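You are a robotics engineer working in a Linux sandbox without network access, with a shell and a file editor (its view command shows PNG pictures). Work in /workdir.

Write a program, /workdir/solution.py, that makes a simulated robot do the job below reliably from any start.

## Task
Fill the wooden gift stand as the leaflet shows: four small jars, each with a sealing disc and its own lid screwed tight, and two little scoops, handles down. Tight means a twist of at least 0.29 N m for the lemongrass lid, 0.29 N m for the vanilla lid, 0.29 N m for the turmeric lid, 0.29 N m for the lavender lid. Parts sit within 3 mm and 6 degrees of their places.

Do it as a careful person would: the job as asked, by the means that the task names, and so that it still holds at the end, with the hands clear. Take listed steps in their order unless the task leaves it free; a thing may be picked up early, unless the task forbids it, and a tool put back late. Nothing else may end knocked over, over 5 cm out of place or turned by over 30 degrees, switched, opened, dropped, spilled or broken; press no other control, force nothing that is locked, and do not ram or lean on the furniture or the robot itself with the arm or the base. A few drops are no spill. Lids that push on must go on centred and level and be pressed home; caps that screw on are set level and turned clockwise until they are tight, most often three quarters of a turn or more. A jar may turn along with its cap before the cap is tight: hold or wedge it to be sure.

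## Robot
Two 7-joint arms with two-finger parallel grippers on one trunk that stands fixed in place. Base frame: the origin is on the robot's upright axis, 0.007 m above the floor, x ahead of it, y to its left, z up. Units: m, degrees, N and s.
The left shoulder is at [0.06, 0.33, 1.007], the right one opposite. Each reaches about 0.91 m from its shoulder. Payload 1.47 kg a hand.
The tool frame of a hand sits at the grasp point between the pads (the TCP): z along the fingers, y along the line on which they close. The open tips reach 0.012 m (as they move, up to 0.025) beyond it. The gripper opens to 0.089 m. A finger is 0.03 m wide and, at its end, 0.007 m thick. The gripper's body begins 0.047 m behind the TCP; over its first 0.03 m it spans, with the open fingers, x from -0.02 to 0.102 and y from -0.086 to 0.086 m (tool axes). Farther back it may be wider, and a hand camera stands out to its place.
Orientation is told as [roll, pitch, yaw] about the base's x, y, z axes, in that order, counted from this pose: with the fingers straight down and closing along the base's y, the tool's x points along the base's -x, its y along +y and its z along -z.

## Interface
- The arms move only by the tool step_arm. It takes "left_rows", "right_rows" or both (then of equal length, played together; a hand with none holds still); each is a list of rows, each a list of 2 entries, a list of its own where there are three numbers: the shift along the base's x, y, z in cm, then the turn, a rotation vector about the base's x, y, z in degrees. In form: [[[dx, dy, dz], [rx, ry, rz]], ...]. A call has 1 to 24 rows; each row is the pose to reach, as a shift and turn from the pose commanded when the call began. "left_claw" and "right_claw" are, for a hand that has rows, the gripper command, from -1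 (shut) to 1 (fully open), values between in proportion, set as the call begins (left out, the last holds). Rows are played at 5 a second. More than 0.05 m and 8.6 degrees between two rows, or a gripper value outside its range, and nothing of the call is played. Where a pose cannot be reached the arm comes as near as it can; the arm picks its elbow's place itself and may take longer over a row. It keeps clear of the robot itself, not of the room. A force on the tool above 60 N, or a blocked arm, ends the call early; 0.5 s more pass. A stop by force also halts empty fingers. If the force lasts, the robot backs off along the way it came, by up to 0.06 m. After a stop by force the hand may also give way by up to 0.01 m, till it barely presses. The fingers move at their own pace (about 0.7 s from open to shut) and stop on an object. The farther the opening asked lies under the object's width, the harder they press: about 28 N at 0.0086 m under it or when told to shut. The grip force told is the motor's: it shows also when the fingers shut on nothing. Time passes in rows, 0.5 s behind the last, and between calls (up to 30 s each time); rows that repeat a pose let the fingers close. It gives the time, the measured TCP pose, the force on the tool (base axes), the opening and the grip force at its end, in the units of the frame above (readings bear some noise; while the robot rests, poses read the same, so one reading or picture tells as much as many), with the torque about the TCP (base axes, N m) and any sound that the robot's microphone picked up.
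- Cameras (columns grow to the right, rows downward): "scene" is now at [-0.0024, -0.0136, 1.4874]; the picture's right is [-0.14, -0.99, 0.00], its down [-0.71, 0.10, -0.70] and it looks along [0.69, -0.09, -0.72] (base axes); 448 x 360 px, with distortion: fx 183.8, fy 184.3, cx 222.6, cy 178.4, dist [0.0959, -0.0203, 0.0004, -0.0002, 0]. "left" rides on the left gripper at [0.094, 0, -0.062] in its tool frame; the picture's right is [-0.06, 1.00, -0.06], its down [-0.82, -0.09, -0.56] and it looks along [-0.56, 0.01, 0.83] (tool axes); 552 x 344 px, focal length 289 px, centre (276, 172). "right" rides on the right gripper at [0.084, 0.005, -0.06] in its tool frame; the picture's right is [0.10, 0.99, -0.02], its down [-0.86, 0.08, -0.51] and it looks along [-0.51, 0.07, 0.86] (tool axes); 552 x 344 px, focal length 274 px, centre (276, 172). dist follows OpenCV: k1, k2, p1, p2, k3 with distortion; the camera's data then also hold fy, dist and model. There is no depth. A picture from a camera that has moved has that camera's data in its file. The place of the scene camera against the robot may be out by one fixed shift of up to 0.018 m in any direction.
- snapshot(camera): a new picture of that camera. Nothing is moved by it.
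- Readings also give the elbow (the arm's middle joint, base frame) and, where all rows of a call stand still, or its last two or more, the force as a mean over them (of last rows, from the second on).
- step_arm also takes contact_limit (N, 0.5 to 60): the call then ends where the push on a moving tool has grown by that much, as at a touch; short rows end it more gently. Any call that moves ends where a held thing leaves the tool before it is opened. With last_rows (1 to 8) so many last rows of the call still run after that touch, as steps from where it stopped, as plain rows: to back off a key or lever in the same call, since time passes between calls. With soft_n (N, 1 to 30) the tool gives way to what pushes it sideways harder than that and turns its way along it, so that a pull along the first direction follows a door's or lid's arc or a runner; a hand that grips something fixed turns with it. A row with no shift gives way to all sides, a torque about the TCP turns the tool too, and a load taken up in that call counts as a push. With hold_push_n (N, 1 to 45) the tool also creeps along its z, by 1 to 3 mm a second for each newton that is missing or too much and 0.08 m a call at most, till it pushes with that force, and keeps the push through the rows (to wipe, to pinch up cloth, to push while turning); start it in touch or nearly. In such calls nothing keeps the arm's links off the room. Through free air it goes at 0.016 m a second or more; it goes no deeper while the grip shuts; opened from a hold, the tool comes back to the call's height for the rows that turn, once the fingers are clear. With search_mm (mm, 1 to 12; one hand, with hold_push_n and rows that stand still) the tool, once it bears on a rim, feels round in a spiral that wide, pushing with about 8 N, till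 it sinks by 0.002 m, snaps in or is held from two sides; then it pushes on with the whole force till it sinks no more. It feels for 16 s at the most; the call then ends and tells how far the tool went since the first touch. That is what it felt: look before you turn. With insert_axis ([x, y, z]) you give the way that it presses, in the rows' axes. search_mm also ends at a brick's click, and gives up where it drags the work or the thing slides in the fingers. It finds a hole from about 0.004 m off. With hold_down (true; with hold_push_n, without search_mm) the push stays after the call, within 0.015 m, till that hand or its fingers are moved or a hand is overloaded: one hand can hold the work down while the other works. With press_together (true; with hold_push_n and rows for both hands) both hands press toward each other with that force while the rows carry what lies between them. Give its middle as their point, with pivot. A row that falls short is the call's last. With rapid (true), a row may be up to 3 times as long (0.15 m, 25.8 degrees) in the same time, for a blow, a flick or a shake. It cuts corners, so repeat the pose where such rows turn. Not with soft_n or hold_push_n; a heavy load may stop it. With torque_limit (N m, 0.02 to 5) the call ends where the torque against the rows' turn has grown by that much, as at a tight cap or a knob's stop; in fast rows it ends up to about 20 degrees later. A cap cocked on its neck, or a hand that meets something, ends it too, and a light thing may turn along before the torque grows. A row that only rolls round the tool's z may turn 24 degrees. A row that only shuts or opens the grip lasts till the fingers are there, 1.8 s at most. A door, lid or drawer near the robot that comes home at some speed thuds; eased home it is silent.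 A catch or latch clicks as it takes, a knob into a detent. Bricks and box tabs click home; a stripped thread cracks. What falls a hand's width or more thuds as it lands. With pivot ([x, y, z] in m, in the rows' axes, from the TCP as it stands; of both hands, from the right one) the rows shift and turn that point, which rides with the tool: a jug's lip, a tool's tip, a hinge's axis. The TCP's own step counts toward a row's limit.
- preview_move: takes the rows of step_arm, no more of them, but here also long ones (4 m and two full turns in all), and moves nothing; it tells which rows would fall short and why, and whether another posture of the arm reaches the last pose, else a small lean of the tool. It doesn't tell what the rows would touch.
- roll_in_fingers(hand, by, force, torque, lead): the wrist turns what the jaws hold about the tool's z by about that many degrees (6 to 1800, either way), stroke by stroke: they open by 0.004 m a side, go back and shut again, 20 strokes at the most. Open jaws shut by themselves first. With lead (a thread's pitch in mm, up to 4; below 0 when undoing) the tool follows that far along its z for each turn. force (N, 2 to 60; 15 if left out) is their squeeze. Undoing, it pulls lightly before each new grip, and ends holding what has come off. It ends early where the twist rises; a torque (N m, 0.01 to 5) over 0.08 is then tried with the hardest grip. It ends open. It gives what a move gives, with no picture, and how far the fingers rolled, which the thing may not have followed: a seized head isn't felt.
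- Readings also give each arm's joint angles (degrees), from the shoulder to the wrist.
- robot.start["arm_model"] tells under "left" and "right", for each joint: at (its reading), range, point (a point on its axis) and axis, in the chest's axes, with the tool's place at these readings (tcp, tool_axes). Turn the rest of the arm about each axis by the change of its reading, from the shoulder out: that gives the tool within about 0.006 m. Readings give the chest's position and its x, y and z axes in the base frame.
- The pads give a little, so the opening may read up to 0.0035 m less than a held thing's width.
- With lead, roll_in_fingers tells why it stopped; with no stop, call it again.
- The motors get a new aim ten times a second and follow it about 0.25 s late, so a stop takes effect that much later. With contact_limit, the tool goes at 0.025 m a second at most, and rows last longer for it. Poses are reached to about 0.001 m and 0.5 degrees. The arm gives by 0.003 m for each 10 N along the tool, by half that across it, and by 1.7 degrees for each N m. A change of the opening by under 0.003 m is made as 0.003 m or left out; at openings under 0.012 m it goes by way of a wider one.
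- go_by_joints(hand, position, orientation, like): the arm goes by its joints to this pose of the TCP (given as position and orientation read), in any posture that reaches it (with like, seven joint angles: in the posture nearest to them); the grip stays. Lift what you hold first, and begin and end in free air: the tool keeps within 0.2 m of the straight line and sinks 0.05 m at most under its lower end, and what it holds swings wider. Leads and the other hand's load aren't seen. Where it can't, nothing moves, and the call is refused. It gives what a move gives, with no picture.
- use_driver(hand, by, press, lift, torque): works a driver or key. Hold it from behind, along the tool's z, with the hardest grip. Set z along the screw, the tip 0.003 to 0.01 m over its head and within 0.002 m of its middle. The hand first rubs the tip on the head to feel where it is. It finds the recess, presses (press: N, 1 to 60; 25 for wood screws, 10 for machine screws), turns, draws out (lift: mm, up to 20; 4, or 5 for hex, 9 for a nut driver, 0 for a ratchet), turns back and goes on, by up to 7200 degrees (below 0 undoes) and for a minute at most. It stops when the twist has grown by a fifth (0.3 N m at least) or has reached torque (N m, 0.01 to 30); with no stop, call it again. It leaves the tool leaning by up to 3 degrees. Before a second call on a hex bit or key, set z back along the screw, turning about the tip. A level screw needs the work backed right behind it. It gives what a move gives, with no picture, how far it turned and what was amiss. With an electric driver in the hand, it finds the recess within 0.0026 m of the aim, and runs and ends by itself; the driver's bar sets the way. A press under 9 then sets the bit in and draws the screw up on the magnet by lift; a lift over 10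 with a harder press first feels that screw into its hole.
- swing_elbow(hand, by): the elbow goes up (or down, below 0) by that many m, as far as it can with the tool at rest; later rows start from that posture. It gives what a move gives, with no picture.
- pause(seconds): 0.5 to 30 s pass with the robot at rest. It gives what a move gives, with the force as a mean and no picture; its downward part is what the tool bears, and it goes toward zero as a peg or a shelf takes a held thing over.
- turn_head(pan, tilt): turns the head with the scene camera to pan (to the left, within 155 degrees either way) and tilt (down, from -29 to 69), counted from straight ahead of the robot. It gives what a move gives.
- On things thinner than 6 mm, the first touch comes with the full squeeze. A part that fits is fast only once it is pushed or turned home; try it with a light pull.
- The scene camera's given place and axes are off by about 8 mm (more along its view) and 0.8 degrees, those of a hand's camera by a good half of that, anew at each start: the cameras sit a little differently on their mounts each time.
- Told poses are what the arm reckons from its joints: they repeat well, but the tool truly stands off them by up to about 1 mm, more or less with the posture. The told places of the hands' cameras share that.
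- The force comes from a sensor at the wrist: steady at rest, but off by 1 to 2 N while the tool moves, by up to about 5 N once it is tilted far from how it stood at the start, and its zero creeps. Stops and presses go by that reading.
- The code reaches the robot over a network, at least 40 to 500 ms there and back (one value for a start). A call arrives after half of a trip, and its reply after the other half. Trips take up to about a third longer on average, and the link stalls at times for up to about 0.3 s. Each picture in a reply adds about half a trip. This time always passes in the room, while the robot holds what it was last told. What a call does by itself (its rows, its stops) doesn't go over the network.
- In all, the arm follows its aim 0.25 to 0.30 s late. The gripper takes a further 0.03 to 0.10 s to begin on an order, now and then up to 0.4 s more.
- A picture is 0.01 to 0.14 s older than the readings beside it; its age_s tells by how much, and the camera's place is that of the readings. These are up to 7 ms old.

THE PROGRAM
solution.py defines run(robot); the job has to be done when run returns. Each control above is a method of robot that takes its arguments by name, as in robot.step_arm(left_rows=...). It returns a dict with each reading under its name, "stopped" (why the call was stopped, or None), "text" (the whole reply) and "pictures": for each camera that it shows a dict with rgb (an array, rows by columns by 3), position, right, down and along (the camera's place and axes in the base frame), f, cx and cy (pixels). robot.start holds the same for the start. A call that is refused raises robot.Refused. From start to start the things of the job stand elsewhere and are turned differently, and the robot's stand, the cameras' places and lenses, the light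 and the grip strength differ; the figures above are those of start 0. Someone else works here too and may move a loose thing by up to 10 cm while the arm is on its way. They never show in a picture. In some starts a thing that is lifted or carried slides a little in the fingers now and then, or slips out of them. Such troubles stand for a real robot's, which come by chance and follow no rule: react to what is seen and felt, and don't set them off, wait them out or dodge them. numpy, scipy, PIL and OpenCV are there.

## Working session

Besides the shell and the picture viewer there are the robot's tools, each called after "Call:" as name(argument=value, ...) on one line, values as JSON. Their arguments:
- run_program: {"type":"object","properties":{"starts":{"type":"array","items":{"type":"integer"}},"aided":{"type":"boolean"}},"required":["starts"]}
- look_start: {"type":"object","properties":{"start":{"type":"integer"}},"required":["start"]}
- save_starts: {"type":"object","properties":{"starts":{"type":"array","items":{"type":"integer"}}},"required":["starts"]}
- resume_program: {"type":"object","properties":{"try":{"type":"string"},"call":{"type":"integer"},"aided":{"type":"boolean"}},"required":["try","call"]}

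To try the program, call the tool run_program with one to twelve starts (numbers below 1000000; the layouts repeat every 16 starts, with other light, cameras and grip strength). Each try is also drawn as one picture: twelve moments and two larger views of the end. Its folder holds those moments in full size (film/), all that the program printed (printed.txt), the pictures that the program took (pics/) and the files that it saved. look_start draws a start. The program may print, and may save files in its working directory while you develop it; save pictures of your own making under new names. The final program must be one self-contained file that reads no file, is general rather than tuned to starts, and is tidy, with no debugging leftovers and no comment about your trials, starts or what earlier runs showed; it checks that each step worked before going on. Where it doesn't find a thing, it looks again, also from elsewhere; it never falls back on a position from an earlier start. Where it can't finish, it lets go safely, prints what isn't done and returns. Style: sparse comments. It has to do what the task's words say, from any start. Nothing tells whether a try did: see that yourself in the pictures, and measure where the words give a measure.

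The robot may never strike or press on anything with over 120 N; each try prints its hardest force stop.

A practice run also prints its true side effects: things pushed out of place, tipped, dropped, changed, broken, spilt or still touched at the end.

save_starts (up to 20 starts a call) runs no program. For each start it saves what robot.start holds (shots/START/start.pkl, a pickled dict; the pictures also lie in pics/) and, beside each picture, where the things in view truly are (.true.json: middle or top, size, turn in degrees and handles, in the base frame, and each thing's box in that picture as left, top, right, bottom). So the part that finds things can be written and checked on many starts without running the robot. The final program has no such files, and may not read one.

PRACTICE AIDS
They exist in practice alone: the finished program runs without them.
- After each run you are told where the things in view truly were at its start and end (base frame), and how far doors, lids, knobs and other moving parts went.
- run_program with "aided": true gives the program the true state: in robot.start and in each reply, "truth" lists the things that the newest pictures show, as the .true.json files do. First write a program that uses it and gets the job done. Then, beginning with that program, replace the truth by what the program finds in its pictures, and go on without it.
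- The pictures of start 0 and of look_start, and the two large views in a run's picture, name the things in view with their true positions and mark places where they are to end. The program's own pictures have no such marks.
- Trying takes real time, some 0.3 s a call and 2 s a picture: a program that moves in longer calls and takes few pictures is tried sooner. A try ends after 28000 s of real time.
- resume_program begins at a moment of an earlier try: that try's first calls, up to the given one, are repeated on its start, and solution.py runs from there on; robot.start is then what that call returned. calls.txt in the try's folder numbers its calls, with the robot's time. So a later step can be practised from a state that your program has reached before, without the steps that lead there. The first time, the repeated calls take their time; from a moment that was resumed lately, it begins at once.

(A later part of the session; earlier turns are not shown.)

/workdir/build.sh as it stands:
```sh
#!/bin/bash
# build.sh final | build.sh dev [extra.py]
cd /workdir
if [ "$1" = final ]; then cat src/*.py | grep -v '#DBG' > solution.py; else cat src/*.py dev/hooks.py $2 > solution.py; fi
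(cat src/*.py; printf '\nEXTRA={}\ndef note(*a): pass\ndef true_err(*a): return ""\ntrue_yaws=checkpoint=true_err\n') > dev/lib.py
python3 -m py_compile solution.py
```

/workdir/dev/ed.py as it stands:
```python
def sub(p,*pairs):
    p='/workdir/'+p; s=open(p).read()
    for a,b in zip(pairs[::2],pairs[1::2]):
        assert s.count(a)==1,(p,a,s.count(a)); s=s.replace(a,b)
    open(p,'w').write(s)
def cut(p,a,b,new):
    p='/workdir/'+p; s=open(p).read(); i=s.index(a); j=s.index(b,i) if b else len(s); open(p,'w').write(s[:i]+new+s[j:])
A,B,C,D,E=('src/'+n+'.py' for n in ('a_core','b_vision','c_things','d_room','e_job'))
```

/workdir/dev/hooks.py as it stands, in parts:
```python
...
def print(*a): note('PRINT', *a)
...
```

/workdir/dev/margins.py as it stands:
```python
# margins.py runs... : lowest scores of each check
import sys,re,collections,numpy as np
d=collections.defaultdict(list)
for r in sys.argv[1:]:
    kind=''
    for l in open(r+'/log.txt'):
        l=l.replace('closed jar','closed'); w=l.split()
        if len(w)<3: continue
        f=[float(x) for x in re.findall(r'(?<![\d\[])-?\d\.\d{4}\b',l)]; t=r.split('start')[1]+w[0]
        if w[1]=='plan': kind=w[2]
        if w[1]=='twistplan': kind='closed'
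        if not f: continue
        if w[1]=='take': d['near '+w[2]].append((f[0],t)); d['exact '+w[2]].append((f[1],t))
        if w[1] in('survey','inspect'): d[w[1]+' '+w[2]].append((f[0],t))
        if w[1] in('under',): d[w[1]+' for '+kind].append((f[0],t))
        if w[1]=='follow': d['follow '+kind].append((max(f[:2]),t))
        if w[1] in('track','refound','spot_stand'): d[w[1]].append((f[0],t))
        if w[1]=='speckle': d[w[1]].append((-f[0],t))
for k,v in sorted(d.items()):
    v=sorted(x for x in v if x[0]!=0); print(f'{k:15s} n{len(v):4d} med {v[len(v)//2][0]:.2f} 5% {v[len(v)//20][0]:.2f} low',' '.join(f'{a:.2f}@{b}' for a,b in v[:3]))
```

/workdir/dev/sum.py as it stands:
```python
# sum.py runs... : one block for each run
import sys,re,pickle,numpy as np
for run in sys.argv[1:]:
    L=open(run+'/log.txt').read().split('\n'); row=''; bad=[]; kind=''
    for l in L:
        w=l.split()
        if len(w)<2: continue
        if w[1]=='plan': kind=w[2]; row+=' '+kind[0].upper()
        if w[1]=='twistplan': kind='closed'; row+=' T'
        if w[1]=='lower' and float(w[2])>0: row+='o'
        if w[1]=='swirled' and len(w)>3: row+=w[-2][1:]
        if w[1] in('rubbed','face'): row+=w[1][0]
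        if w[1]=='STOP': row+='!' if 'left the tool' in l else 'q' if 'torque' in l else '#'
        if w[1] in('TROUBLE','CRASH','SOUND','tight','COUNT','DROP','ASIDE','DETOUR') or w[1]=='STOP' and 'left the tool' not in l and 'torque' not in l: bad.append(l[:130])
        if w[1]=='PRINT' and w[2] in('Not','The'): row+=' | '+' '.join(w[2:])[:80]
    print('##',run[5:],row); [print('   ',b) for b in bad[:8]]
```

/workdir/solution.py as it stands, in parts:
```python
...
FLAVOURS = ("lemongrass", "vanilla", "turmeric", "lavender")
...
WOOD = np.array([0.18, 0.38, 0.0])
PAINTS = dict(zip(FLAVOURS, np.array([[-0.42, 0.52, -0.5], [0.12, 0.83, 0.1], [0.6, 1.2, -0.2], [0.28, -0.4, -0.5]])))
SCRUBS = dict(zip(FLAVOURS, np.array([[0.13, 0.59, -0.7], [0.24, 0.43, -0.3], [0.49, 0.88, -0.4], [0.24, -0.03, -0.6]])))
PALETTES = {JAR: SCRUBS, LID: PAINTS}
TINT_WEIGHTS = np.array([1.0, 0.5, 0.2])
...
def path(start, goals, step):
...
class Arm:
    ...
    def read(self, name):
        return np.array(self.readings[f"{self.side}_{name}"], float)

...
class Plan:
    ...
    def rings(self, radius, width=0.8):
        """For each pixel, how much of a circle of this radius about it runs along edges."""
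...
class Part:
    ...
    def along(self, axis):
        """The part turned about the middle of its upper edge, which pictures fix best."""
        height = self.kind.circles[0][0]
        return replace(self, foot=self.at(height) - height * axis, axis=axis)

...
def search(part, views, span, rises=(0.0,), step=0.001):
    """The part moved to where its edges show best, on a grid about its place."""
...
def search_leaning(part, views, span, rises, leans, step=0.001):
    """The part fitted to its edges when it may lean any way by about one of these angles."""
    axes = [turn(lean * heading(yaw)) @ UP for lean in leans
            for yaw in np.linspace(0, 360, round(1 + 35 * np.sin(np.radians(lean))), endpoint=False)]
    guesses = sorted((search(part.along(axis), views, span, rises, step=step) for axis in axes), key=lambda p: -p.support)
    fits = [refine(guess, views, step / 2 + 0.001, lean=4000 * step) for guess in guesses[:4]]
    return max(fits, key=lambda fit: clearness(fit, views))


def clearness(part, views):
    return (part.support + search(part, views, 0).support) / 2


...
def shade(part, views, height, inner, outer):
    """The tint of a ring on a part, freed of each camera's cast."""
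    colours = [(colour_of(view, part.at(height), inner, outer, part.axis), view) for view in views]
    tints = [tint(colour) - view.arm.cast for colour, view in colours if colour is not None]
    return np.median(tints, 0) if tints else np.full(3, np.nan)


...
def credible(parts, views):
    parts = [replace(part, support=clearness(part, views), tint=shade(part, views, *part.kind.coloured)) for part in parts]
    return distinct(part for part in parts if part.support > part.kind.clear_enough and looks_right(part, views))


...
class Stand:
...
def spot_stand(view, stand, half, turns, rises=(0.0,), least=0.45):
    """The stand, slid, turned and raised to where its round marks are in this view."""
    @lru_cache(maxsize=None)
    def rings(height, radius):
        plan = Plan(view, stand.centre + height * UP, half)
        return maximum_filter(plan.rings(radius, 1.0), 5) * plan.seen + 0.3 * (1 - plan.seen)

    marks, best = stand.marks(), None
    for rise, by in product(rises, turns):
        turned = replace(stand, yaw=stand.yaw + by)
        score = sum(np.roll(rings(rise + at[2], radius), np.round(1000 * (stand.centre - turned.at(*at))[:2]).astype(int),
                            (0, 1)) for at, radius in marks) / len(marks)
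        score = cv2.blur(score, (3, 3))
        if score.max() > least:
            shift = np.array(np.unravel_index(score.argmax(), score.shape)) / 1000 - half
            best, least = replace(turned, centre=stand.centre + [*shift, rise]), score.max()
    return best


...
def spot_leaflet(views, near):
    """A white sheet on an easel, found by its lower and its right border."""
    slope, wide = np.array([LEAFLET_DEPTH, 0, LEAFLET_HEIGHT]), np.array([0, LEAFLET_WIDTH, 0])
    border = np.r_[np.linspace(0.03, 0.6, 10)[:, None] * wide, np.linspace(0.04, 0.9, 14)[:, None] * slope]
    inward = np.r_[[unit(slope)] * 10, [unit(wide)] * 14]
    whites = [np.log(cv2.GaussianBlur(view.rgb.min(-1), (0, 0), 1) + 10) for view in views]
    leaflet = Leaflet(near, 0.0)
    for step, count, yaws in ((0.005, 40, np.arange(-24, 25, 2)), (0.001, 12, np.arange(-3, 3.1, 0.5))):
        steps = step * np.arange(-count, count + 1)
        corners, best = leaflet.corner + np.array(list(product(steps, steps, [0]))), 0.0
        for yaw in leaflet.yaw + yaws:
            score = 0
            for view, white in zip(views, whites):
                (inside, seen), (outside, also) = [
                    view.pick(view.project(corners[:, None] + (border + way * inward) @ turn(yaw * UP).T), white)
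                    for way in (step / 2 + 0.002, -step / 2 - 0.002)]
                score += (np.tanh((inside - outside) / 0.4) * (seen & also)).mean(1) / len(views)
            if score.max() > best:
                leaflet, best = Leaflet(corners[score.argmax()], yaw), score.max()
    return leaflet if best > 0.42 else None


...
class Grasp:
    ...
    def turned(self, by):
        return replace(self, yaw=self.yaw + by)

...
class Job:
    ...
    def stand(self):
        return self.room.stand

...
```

Call:
run_program(starts=[85,76,83,91], aided=true)

```text
start 85: the program ran to its end; ended at 1608 s after 809 calls; force stops 0; side effects: none; picture: runs/029_start85/film.png
truly, at the start (base frame, m): gift stand middle [0.624, -0.044, 0.907], turned -88.0 degrees; small lemongrass jar middle [0.558, 0.178, 0.929], turned -117.0 degrees; sealing disc middle [0.59, -0.224, 0.911], turned -177.0 degrees; small vanilla jar middle [0.675, 0.177, 0.929], turned 140.0 degrees; sealing disc middle [0.594, -0.298, 0.911], turned -177.0 degrees; small turmeric jar middle [0.693, 0.273, 0.929], turned 68.0 degrees; sealing disc middle [0.598, -0.371, 0.911], turned -177.0 degrees; small lavender jar middle [0.597, 0.269, 0.929], turned 81.0 degrees; sealing disc middle [0.602, -0.445, 0.911], turned -177.0 degrees; little wooden scoop middle [0.618, 0.117, 0.941], turned 38.0 degrees; little wooden scoop middle [0.601, 0.209, 0.941], turned -125.0 degrees; lemongrass lid middle [0.657, -0.215, 0.912], turned -87.0 degrees; vanilla lid middle [0.707, -0.444, 0.912], turned -100.0 degrees; turmeric lid middle [0.668, -0.38, 0.912], turned -97.0 degrees; lavender lid middle [0.677, -0.301, 0.912], turned 121.0 degrees; jar leaflet middle [0.608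, 0.558, 1.03], turned -87.0 degrees
truly, at the end (base frame, m): gift stand middle [0.626, -0.043, 0.907], turned -88.0 degrees; small lemongrass jar middle [0.667, 0.002, 0.927], turned -90.0 degrees; small vanilla jar middle [0.669, -0.084, 0.927], turned -162.0 degrees; small turmeric jar middle [0.582, -0.002, 0.927], turned -45.0 degrees; small lavender jar middle [0.585, -0.088, 0.927], turned 92.0 degrees; little wooden scoop middle [0.631, -0.149, 0.937], turned -87.0 degrees; little wooden scoop middle [0.622, 0.061, 0.937], turned -89.0 degrees; lemongrass lid middle [0.667, 0.002, 0.947], turned -138.0 degrees; vanilla lid middle [0.669, -0.084, 0.947], turned -101.0 degrees; turmeric lid middle [0.582, -0.002, 0.947], turned -108.0 degrees; lavender lid middle [0.585, -0.088, 0.947], turned 136.0 degrees; jar leaflet middle [0.608, 0.558, 1.03], turned -87.0 degrees; lid board middle [0.634, -0.332, 0.902], turned -87.0 degrees
truly, parts that move: power key slides from 0 (shut) to 2 (open) mm: -0 at the start, -0 to -0 on the way, -0 at the end

start 76: the program ran to its end; ended at 2544 s after 1061 calls; force stops 0; side effects: none; picture: runs/029_start76/film.png
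truly, at the start (base frame, m): gift stand middle [0.687, 0.054, 0.903], turned -92.0 degrees; small lemongrass jar middle [0.737, 0.284, 0.925], turned -27.0 degrees; sealing disc middle [0.663, -0.134, 0.907], turned 171.0 degrees; small vanilla jar middle [0.597, 0.394, 0.922], turned 104.0 degrees; sealing disc middle [0.652, -0.206, 0.907], turned 171.0 degrees; small turmeric jar middle [0.731, 0.369, 0.925], turned 8.0 degrees; sealing disc middle [0.64, -0.279, 0.907], turned 171.0 degrees; small lavender jar middle [0.615, 0.3, 0.925], turned 115.0 degrees; sealing disc middle [0.629, -0.351, 0.907], turned 171.0 degrees; little wooden scoop middle [0.624, 0.241, 0.937], turned 70.0 degrees; little wooden scoop middle [0.674, 0.336, 0.937], turned 137.0 degrees; lemongrass lid middle [0.696, -0.366, 0.909], turned -115.0 degrees; vanilla lid middle [0.729, -0.285, 0.909], turned 142.0 degrees; turmeric lid middle [0.751, -0.146, 0.909], turned 14.0 degrees; lavender lid middle [0.716, -0.216, 0.909], turned -42.0 degrees
truly, at the end (base frame, m): gift stand middle [0.69, 0.053, 0.903], turned -92.0 degrees; small lemongrass jar middle [0.733, 0.095, 0.923], turned 154.0 degrees; small vanilla jar middle [0.731, 0.01, 0.923], turned 107.0 degrees; small turmeric jar middle [0.65, 0.098, 0.923], turned -86.0 degrees; small lavender jar middle [0.646, 0.013, 0.923], turned 134.0 degrees; little wooden scoop middle [0.687, -0.052, 0.933], turned -93.0 degrees; little wooden scoop middle [0.694, 0.158, 0.933], turned -93.0 degrees; lemongrass lid middle [0.733, 0.095, 0.944], turned 156.0 degrees; vanilla lid middle [0.731, 0.01, 0.944], turned 117.0 degrees; turmeric lid middle [0.65, 0.098, 0.944], turned -100.0 degrees; lavender lid middle [0.646, 0.013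, 0.944], turned 33.0 degrees
truly, parts that move: power key slides from 0 (shut) to 2 (open) mm: -0 at the start, -0 to -0 on the way, -0 at the end

start 83: the program ran to its end; ended at 1809 s after 914 calls; force stops 0; side effects: none; picture: runs/029_start83/film.png
truly, at the start (base frame, m): gift stand middle [0.652, 0.076, 0.9], turned -87.0 degrees; small lemongrass jar middle [0.718, 0.336, 0.922], turned 19.0 degrees; sealing disc middle [0.595, -0.131, 0.903], turned -176.0 degrees; small vanilla jar middle [0.602, 0.322, 0.922], turned -45.0 degrees; sealing disc middle [0.599, -0.201, 0.903], turned -176.0 degrees; small turmeric jar middle [0.75, 0.407, 0.922], turned 142.0 degrees; sealing disc middle [0.604, -0.272, 0.903], turned -176.0 degrees; small lavender jar middle [0.637, 0.404, 0.922], turned 108.0 degrees; sealing disc middle [0.609, -0.342, 0.903], turned -176.0 degrees; little wooden scoop middle [0.688, 0.239, 0.934], turned -86.0 degrees; little wooden scoop middle [0.761, 0.253, 0.926], turned 82.0 degrees; lemongrass lid middle [0.673, -0.125, 0.905], turned -169.0 degrees; vanilla lid middle [0.7, -0.339, 0.905], turned -100.0 degrees; turmeric lid middle [0.69, -0.268, 0.905], turned -96.0 degrees; lavender lid middle [0.672, -0.195, 0.905], turned -79.0 degrees
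truly, at the end (base frame, m): gift stand middle [0.656, 0.078, 0.9], turned -86.0 degrees; small lemongrass jar middle [0.695, 0.123, 0.92], turned -76.0 degrees; small vanilla jar middle [0.701, 0.039, 0.92], turned -101.0 degrees; small turmeric jar middle [0.611, 0.118, 0.92], turned 35.0 degrees; small lavender jar middle [0.616, 0.034, 0.92], turned 58.0 degrees; little wooden scoop middle [0.662, -0.027, 0.93], turned -85.0 degrees; little wooden scoop middle [0.649, 0.183, 0.93], turned -90.0 degrees; lemongrass lid middle [0.695, 0.123, 0.94], turned 156.0 degrees; vanilla lid middle [0.701, 0.039, 0.94], turned -48.0 degrees; turmeric lid middle [0.611, 0.118, 0.94], turned -121.0 degrees; lavender lid middle [0.616, 0.034, 0.94], turned -92.0 degrees; jar board middle [0.661, 0.347, 0.899], turned -97.0 degrees
truly, parts that move: power key slides from 0 (shut) to 2 (open) mm: -0 at the start, -0 to -0 on the way, -0 at the end

start 91: the program ran to its end; ended at 1484 s after 789 calls; force stops 0; side effects: none; picture: runs/029_start91/film.png
truly, at the start (base frame, m): gift stand middle [0.594, -0.083, 0.913], turned -99.0 degrees; small lemongrass jar middle [0.643, 0.117, 0.935], turned -146.0 degrees; sealing disc middle [0.546, -0.309, 0.916], turned -175.0 degrees; small vanilla jar middle [0.689, 0.206, 0.935], turned -171.0 degrees; sealing disc middle [0.552, -0.382, 0.916], turned -175.0 degrees; small turmeric jar middle [0.56, 0.164, 0.935], turned 51.0 degrees; sealing disc middle [0.559, -0.454, 0.916], turned -175.0 degrees; small lavender jar middle [0.617, 0.217, 0.935], turned -57.0 degrees; sealing disc middle [0.565, -0.527, 0.916], turned -175.0 degrees; little wooden scoop middle [0.534, 0.083, 0.947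], turned -5.0 degrees; little wooden scoop middle [0.589, 0.108, 0.947], turned 141.0 degrees; lemongrass lid middle [0.635, -0.448, 0.918], turned 23.0 degrees; vanilla lid middle [0.622, -0.303, 0.918], turned -108.0 degrees; turmeric lid middle [0.629, -0.375, 0.918], turned -48.0 degrees; lavender lid middle [0.636, -0.531, 0.918], turned 3.0 degrees; jar board middle [0.619, 0.165, 0.912], turned -99.0 degrees
truly, at the end (base frame, m): gift stand middle [0.596, -0.082, 0.913], turned -99.0 degrees; small lemongrass jar middle [0.644, -0.046, 0.933], turned 169.0 degrees; small vanilla jar middle [0.631, -0.129, 0.933], turned 54.0 degrees; small turmeric jar middle [0.56, -0.034, 0.933], turned 13.0 degrees; small lavender jar middle [0.547, -0.117, 0.933], turned -147.0 degrees; little wooden scoop middle [0.579, -0.185, 0.943], turned -99.0 degrees; little wooden scoop middle [0.613, 0.021, 0.943], turned -99.0 degrees; lemongrass lid middle [0.644, -0.046, 0.953], turned 93.0 degrees; vanilla lid middle [0.631, -0.129, 0.953], turned -35.0 degrees; turmeric lid middle [0.56, -0.034, 0.953], turned 4.0 degrees; lavender lid middle [0.547, -0.117, 0.953], turned 94.0 degrees; lid board middle [0.594, -0.415, 0.908], turned -85.0 degrees; jar leaflet middle [0.664, 0.507, 1.036], turned -95.0 degrees
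truly, parts that move: tare key slides from 0 (shut) to 2 (open) mm: -0 at the start, -0 to -0 on the way, -0 at the end; power key slides from 0 (shut) to 2 (open) mm: -0 at the start, -0 to -0 on the way, -0 at the end
```

```bash
cd /workdir && python3 dev/sum.py runs/029_*; for r in runs/029_*; do grep ' plan ' $r/log.txt | sed -E 's/.*plan (.)[a-z]* .*(left|right) ([0-9]+).*/\1\3/' | tr '\n' ' '; echo; done; python3 dev/margins.py runs/029_* | grep -vE 'survey|speckle|spot|refound'
```

```text
## 029_start76  J S J J J J D1 L D0 D D!2 D5 Lo L L L L! L T T T T Sf Sf | The stand is filled.
    [81] ASIDE scoop [ 0.057  0.033 -0.002]
    [120] ASIDE jar [ 0.146 -0.111  0.004]
    [207] ASIDE lid [-0.054  0.082 -0.001]
    [249] ASIDE disc [0.088 0.136 0.001]
    [417] TROUBLE lemongrass lid there is no room to turn the lid
    [719] TROUBLE vanilla lid the lid slipped out of the fingers
## 029_start83  J S J J J S J D0r L D4 D! D!7 D6 Lo Lo L Lo L L T T T T S Sooff | The stand is filled.
    [92] ASIDE scoop [-0.044  0.083  0.011]
    [129] ASIDE jar [0.148 0.084 0.001]
    [168] ASIDE scoop [-0.116 -0.014 -0.   ]
    [241] ASIDE lid [-0.078  0.064  0.001]
    [282] ASIDE disc [-0.01   0.142  0.   ]
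    [304] DETOUR 0.0240 0.0120
    [444] TROUBLE lemongrass lid there is no room to turn the lid
    [474] TROUBLE lemongrass lid there is no room to turn the lid
## 029_start85  J S Jo J J Jo D3 L D!6 D D0 D!0 L L L Lo To T T T Sff Sf | The stand is filled.
    [88] ASIDE scoop [ 0.092  0.064 -0.001]
    [128] ASIDE jar [-0.116  0.001  0.   ]
    [218] ASIDE lid [-0.087  0.077 -0.   ]
    [263] ASIDE disc [0.075 0.145 0.001]
## 029_start91  J S J J J J D!9 L D!6 D D!1 D1 L L L L T T T T Sf Sf | The stand is filled.
    [83] ASIDE scoop [-0.028  0.057 -0.002]
    [120] ASIDE jar [-0.073  0.01  -0.001]
    [205] ASIDE lid [-0.083  0.066  0.   ]
    [246] ASIDE disc [ 0.063  0.152 -0.   ]
j20 s55 j55 j55 j55 j20 d55 l25 d55 d55 d55 d55 l55 l55 l55 l55 l55 l55 s55 s55 
j20 s20 j20 j20 j55 s55 j45 d55 l20 d55 d55 d55 d55 l55 l55 l55 l55 l55 l20 s55 s55 
j20 s55 j55 j20 j55 j55 d55 l55 d20 d55 d55 d55 l55 l20 l55 l55 s55 s55 
j55 s55 j15 j15 j55 j20 d55 l20 d25 d20 d55 d55 l55 l55 l55 l55 s55 s55 
exact closed    n  16 med 0.93 5% 0.71 low 0.71@85[628] 0.78@91[627] 0.78@91[551]
exact disc      n  20 med 1.00 5% 0.80 low 0.80@91[184] 0.80@91[268] 0.80@91[294]
exact jar       n  20 med 0.76 5% 0.59 low 0.56@91[140] 0.59@91[66] 0.72@85[172]
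exact lid       n  24 med 0.94 5% 0.76 low 0.71@91[444] 0.76@91[384] 0.77@91[495]
exact scoop     n  22 med 0.97 5% 0.83 low 0.78@91[727] 0.83@91[704] 0.92@91[746]
follow closed   n  48 med 0.68 5% 0.40 low 0.39@91[596] 0.39@91[613] 0.40@91[598]
follow disc     n  52 med 0.60 5% 0.32 low 0.26@91[258] 0.31@91[233] 0.32@91[235]
follow jar      n  52 med 0.77 5% 0.56 low 0.51@76[71] 0.51@76[73] 0.56@76[112]
follow lid      n  53 med 0.76 5% 0.42 low 0.41@91[215] 0.42@91[326] 0.42@91[454]
inspect closed  n  16 med 0.92 5% 0.70 low 0.70@91[660] 0.73@85[657] 0.75@91[586]
inspect disc    n  17 med 0.92 5% 0.76 low 0.76@91[289] 0.78@91[246] 0.79@91[205]
inspect jar     n  16 med 0.72 5% 0.51 low 0.51@91[157] 0.59@76[182] 0.61@91[179]
inspect lid     n  19 med 0.93 5% 0.72 low 0.72@91[489] 0.76@91[439] 0.76@91[378]
inspect scoop   n  17 med 0.92 5% 0.77 low 0.77@91[741] 0.82@85[726] 0.85@91[764]
near closed     n  16 med 0.97 5% 0.86 low 0.86@91[627] 0.88@76[903] 0.89@85[628]
near disc       n  20 med 1.00 5% 1.00 low 1.00@76[187] 1.00@76[228] 1.00@76[255]
near jar        n  20 med 0.81 5% 0.52 low 0.48@76[102] 0.52@91[66] 0.53@76[126]
near lid        n  24 med 0.98 5% 0.89 low 0.88@83[246] 0.89@76[212] 0.92@76[659]
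near scoop      n  22 med 1.00 5% 0.82 low 0.56@76[998] 0.82@91[88] 0.83@91[746]
track           n 157 med 0.94 5% 0.78 low 0.56@76[666] 0.69@83[370] 0.71@83[424]
under for disc  n  16 med 0.63 5% 0.50 low 0.50@76[196] 0.53@76[238] 0.53@85[295]
under for lid   n  16 med 1.00 5% 0.75 low 0.75@83[370] 0.92@76[411] 0.92@76[749]
```

```bash
cd /workdir && ./build.sh final && wc -l solution.py && awk 'length>120{print FILENAME":"FNR": "length}' solution.py; python3 - <<'EOF'
import ast,re,collections
s=open('/workdir/solution.py').read(); t=ast.parse(s)
words=collections.Counter(re.findall(r'[A-Za-z_]\w*',s))
names=set()
for n in ast.walk(t):
    if isinstance(n,(ast.FunctionDef,ast.ClassDef)): names.add(n.name)
    if isinstance(n,ast.alias): names.add(n.asname or n.name)
    if isinstance(n,ast.Name) and isinstance(n.ctx,ast.Store): names.add(n.id)
    if isinstance(n,ast.Attribute) and isinstance(n.ctx,ast.Store): names.add(n.attr)
print('once:',[n for n in names if words[n]<2])
for f in ast.walk(t):
    if isinstance(f,ast.FunctionDef):
        used={n.id for n in ast.walk(f) if isinstance(n,ast.Name) and isinstance(n.ctx,ast.Load)}
        st={n.id for n in ast.walk(f) if isinstance(n,ast.Name) and isinstance(n.ctx,ast.Store)}|{a.arg for a in f.args.args}
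        if st-used-{'_','self'}: print(f.name,st-used-{'_','self'})
EOF
grep -n '#' solution.py | cut -c1-150; awk -F'[][]' '$2>=400 && $2<=440' runs/029_start76/log.txt | grep -vE 'survey|speckle' | cut -c1-150 | head -24
```

```text
1830 solution.py
solution.py:64: 121
solution.py:648: 122
solution.py:785: 123
solution.py:886: 122
once: ['__str__', 'run']
26:    circles: tuple  # height and radius of the edges that show from above
27:    coloured: tuple  # height, inner and outer radius of the ring that gives its tint
28:    clear_enough: float  # the share of its edges that a picture has to show
29:    seat: float  # where its foot ends, above the stand's top
30:    grasp: tuple  # height of the pads' lowest corner, and of their middle above that
33:    landing: float = 0.0  # how far above its seat it is let go or begins to turn
34:    entry: float = 0.012  # how much higher it stops when it misses the way in
61:# Tints under neutral light, with the stand's wood as the measure of brightness.
69:EASY, HEMMED_IN = 8, 20  # burdens of a grasp
71:TIGHT_TWIST = 0.42  # N m: the 0.29 that is asked, and room for the sensors' noise
78:SPARE_HEIGHT = 0.012  # kept free under whatever is carried
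80:ARM_GIVE = 0.0007  # m for each newton of downward push
305:        # The commanded pose is not told: after a stop it is averaged from the readings.
1288:    # Getting to know the worktop
1440:    # Taking and putting
1676:    # Screwing
1781:    # The job
[403] free 0.0069 0.7000 0.5000
[403] take lid 0.9514 0.9757 0.0000 ERR [ 1.8 -0.1 -0.8] t0 lemo
[408] follow 0.8056 [-0.3 -0.2  0.4] 0.8056 [-0.  -0.2  0.4] 1.6000
[408] load lid ERR [ 1.4 -0.2  0.5] t0 lemo
[411] follow 0.8403 [0.  0.  0.2] 0.8403 [ 0.3 -0.   0.2] 1.8000
[411] load lid ERR [1.4 0.3 0.6] t0 lemo
[411] track 0.9282 [ 0.2 -0.6  0. ] -0.2000 ERR [ 1.5 -0.4  0.2] t0 gift
[411] under 0.9167 [ 0.3 -0.9] ERR [ 0.8 -0.4 38. ] t0 lemo
[413] follow 0.8125 [-0.1 -0.1  0.2] 0.8125 [ 0.2 -0.1  0.1] 1.5000
[413] load lid ERR [0.6 0.7 0.6] t0 lemo
[415] lower 0.0000 0.7000 ERR [0.7 0.1 1.2] t0 lemo
[417] TROUBLE lemongrass lid there is no room to turn the lid
[417] PRINT lemongrass lid: there is no room to turn the lid
[417] == lemongrass lid
[421] spot_stand 0.9180
[421] refound 0.9897 ERR [ 1.5 -0.2  0.2] t0 gift
[438] track 0.9091 [-1.9 -0.1  0. ] 0.0000 ERR [-0.4 -0.2  0.2] t0 gift
[438] examine 0.9104 0.9132 0.8896 0.9062 0
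[438] inspect lid 0.9201 [ 0.4 -1.   4.4] 0.2000 ERR [-1.  -0.3  0.5] t0 lemo
[438] plan lid  left 55 -70 -70 0.0000 18.5000 clear 14.8000
```

```bash
cd /workdir && cat > tmp/e1.py <<'EOF'
import sys; sys.path.insert(0,'dev')
from ed import *
cut(A,'PAINTS = dict(','PALETTES =','''PAINTS = dict(zip(FLAVOURS, [(-0.42, 0.52, -0.5), (0.12, 0.83, 0.1), (0.6, 1.2, -0.2), (0.28, -0.4, -0.5)]))
SCRUBS = dict(zip(FLAVOURS, [(0.13, 0.59, -0.7), (0.24, 0.43, -0.3), (0.49, 0.88, -0.4), (0.24, -0.03, -0.6)]))
''')
sub(C,'''    guesses = sorted((search(part.along(axis), views, span, rises, step=step) for axis in axes), key=lambda p: -p.support)
''','''    guesses = sorted((search(part.along(axis), views, span, rises, step) for axis in axes), key=lambda p: -p.support)
''',
'''    parts = [replace(part, support=clearness(part, views), tint=shade(part, views, *part.kind.coloured)) for part in parts]
''','''    parts = [replace(p, support=clearness(p, views), tint=shade(p, views, *p.kind.coloured)) for p in parts]
''',
'''        score = sum(np.roll(rings(rise + at[2], radius), np.round(1000 * (stand.centre - turned.at(*at))[:2]).astype(int),
                            (0, 1)) for at, radius in marks) / len(marks)
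        score = cv2.blur(score, (3, 3))
''','''        score = 0
        for at, radius in marks:
            offset = np.round(1000 * (stand.centre - turned.at(*at))[:2]).astype(int)
            score += np.roll(rings(rise + at[2], radius), offset, (0, 1))
        score = cv2.blur(score / len(marks), (3, 3))
''')
EOF
python3 tmp/e1.py && ./build.sh final && awk 'length>120{print FILENAME":"FNR": "length}' solution.py; grep -c 'note(\|EXTRA\|checkpoint\|open(' solution.py; cp solution.py tmp/solution_030.py
```

```text
0
```

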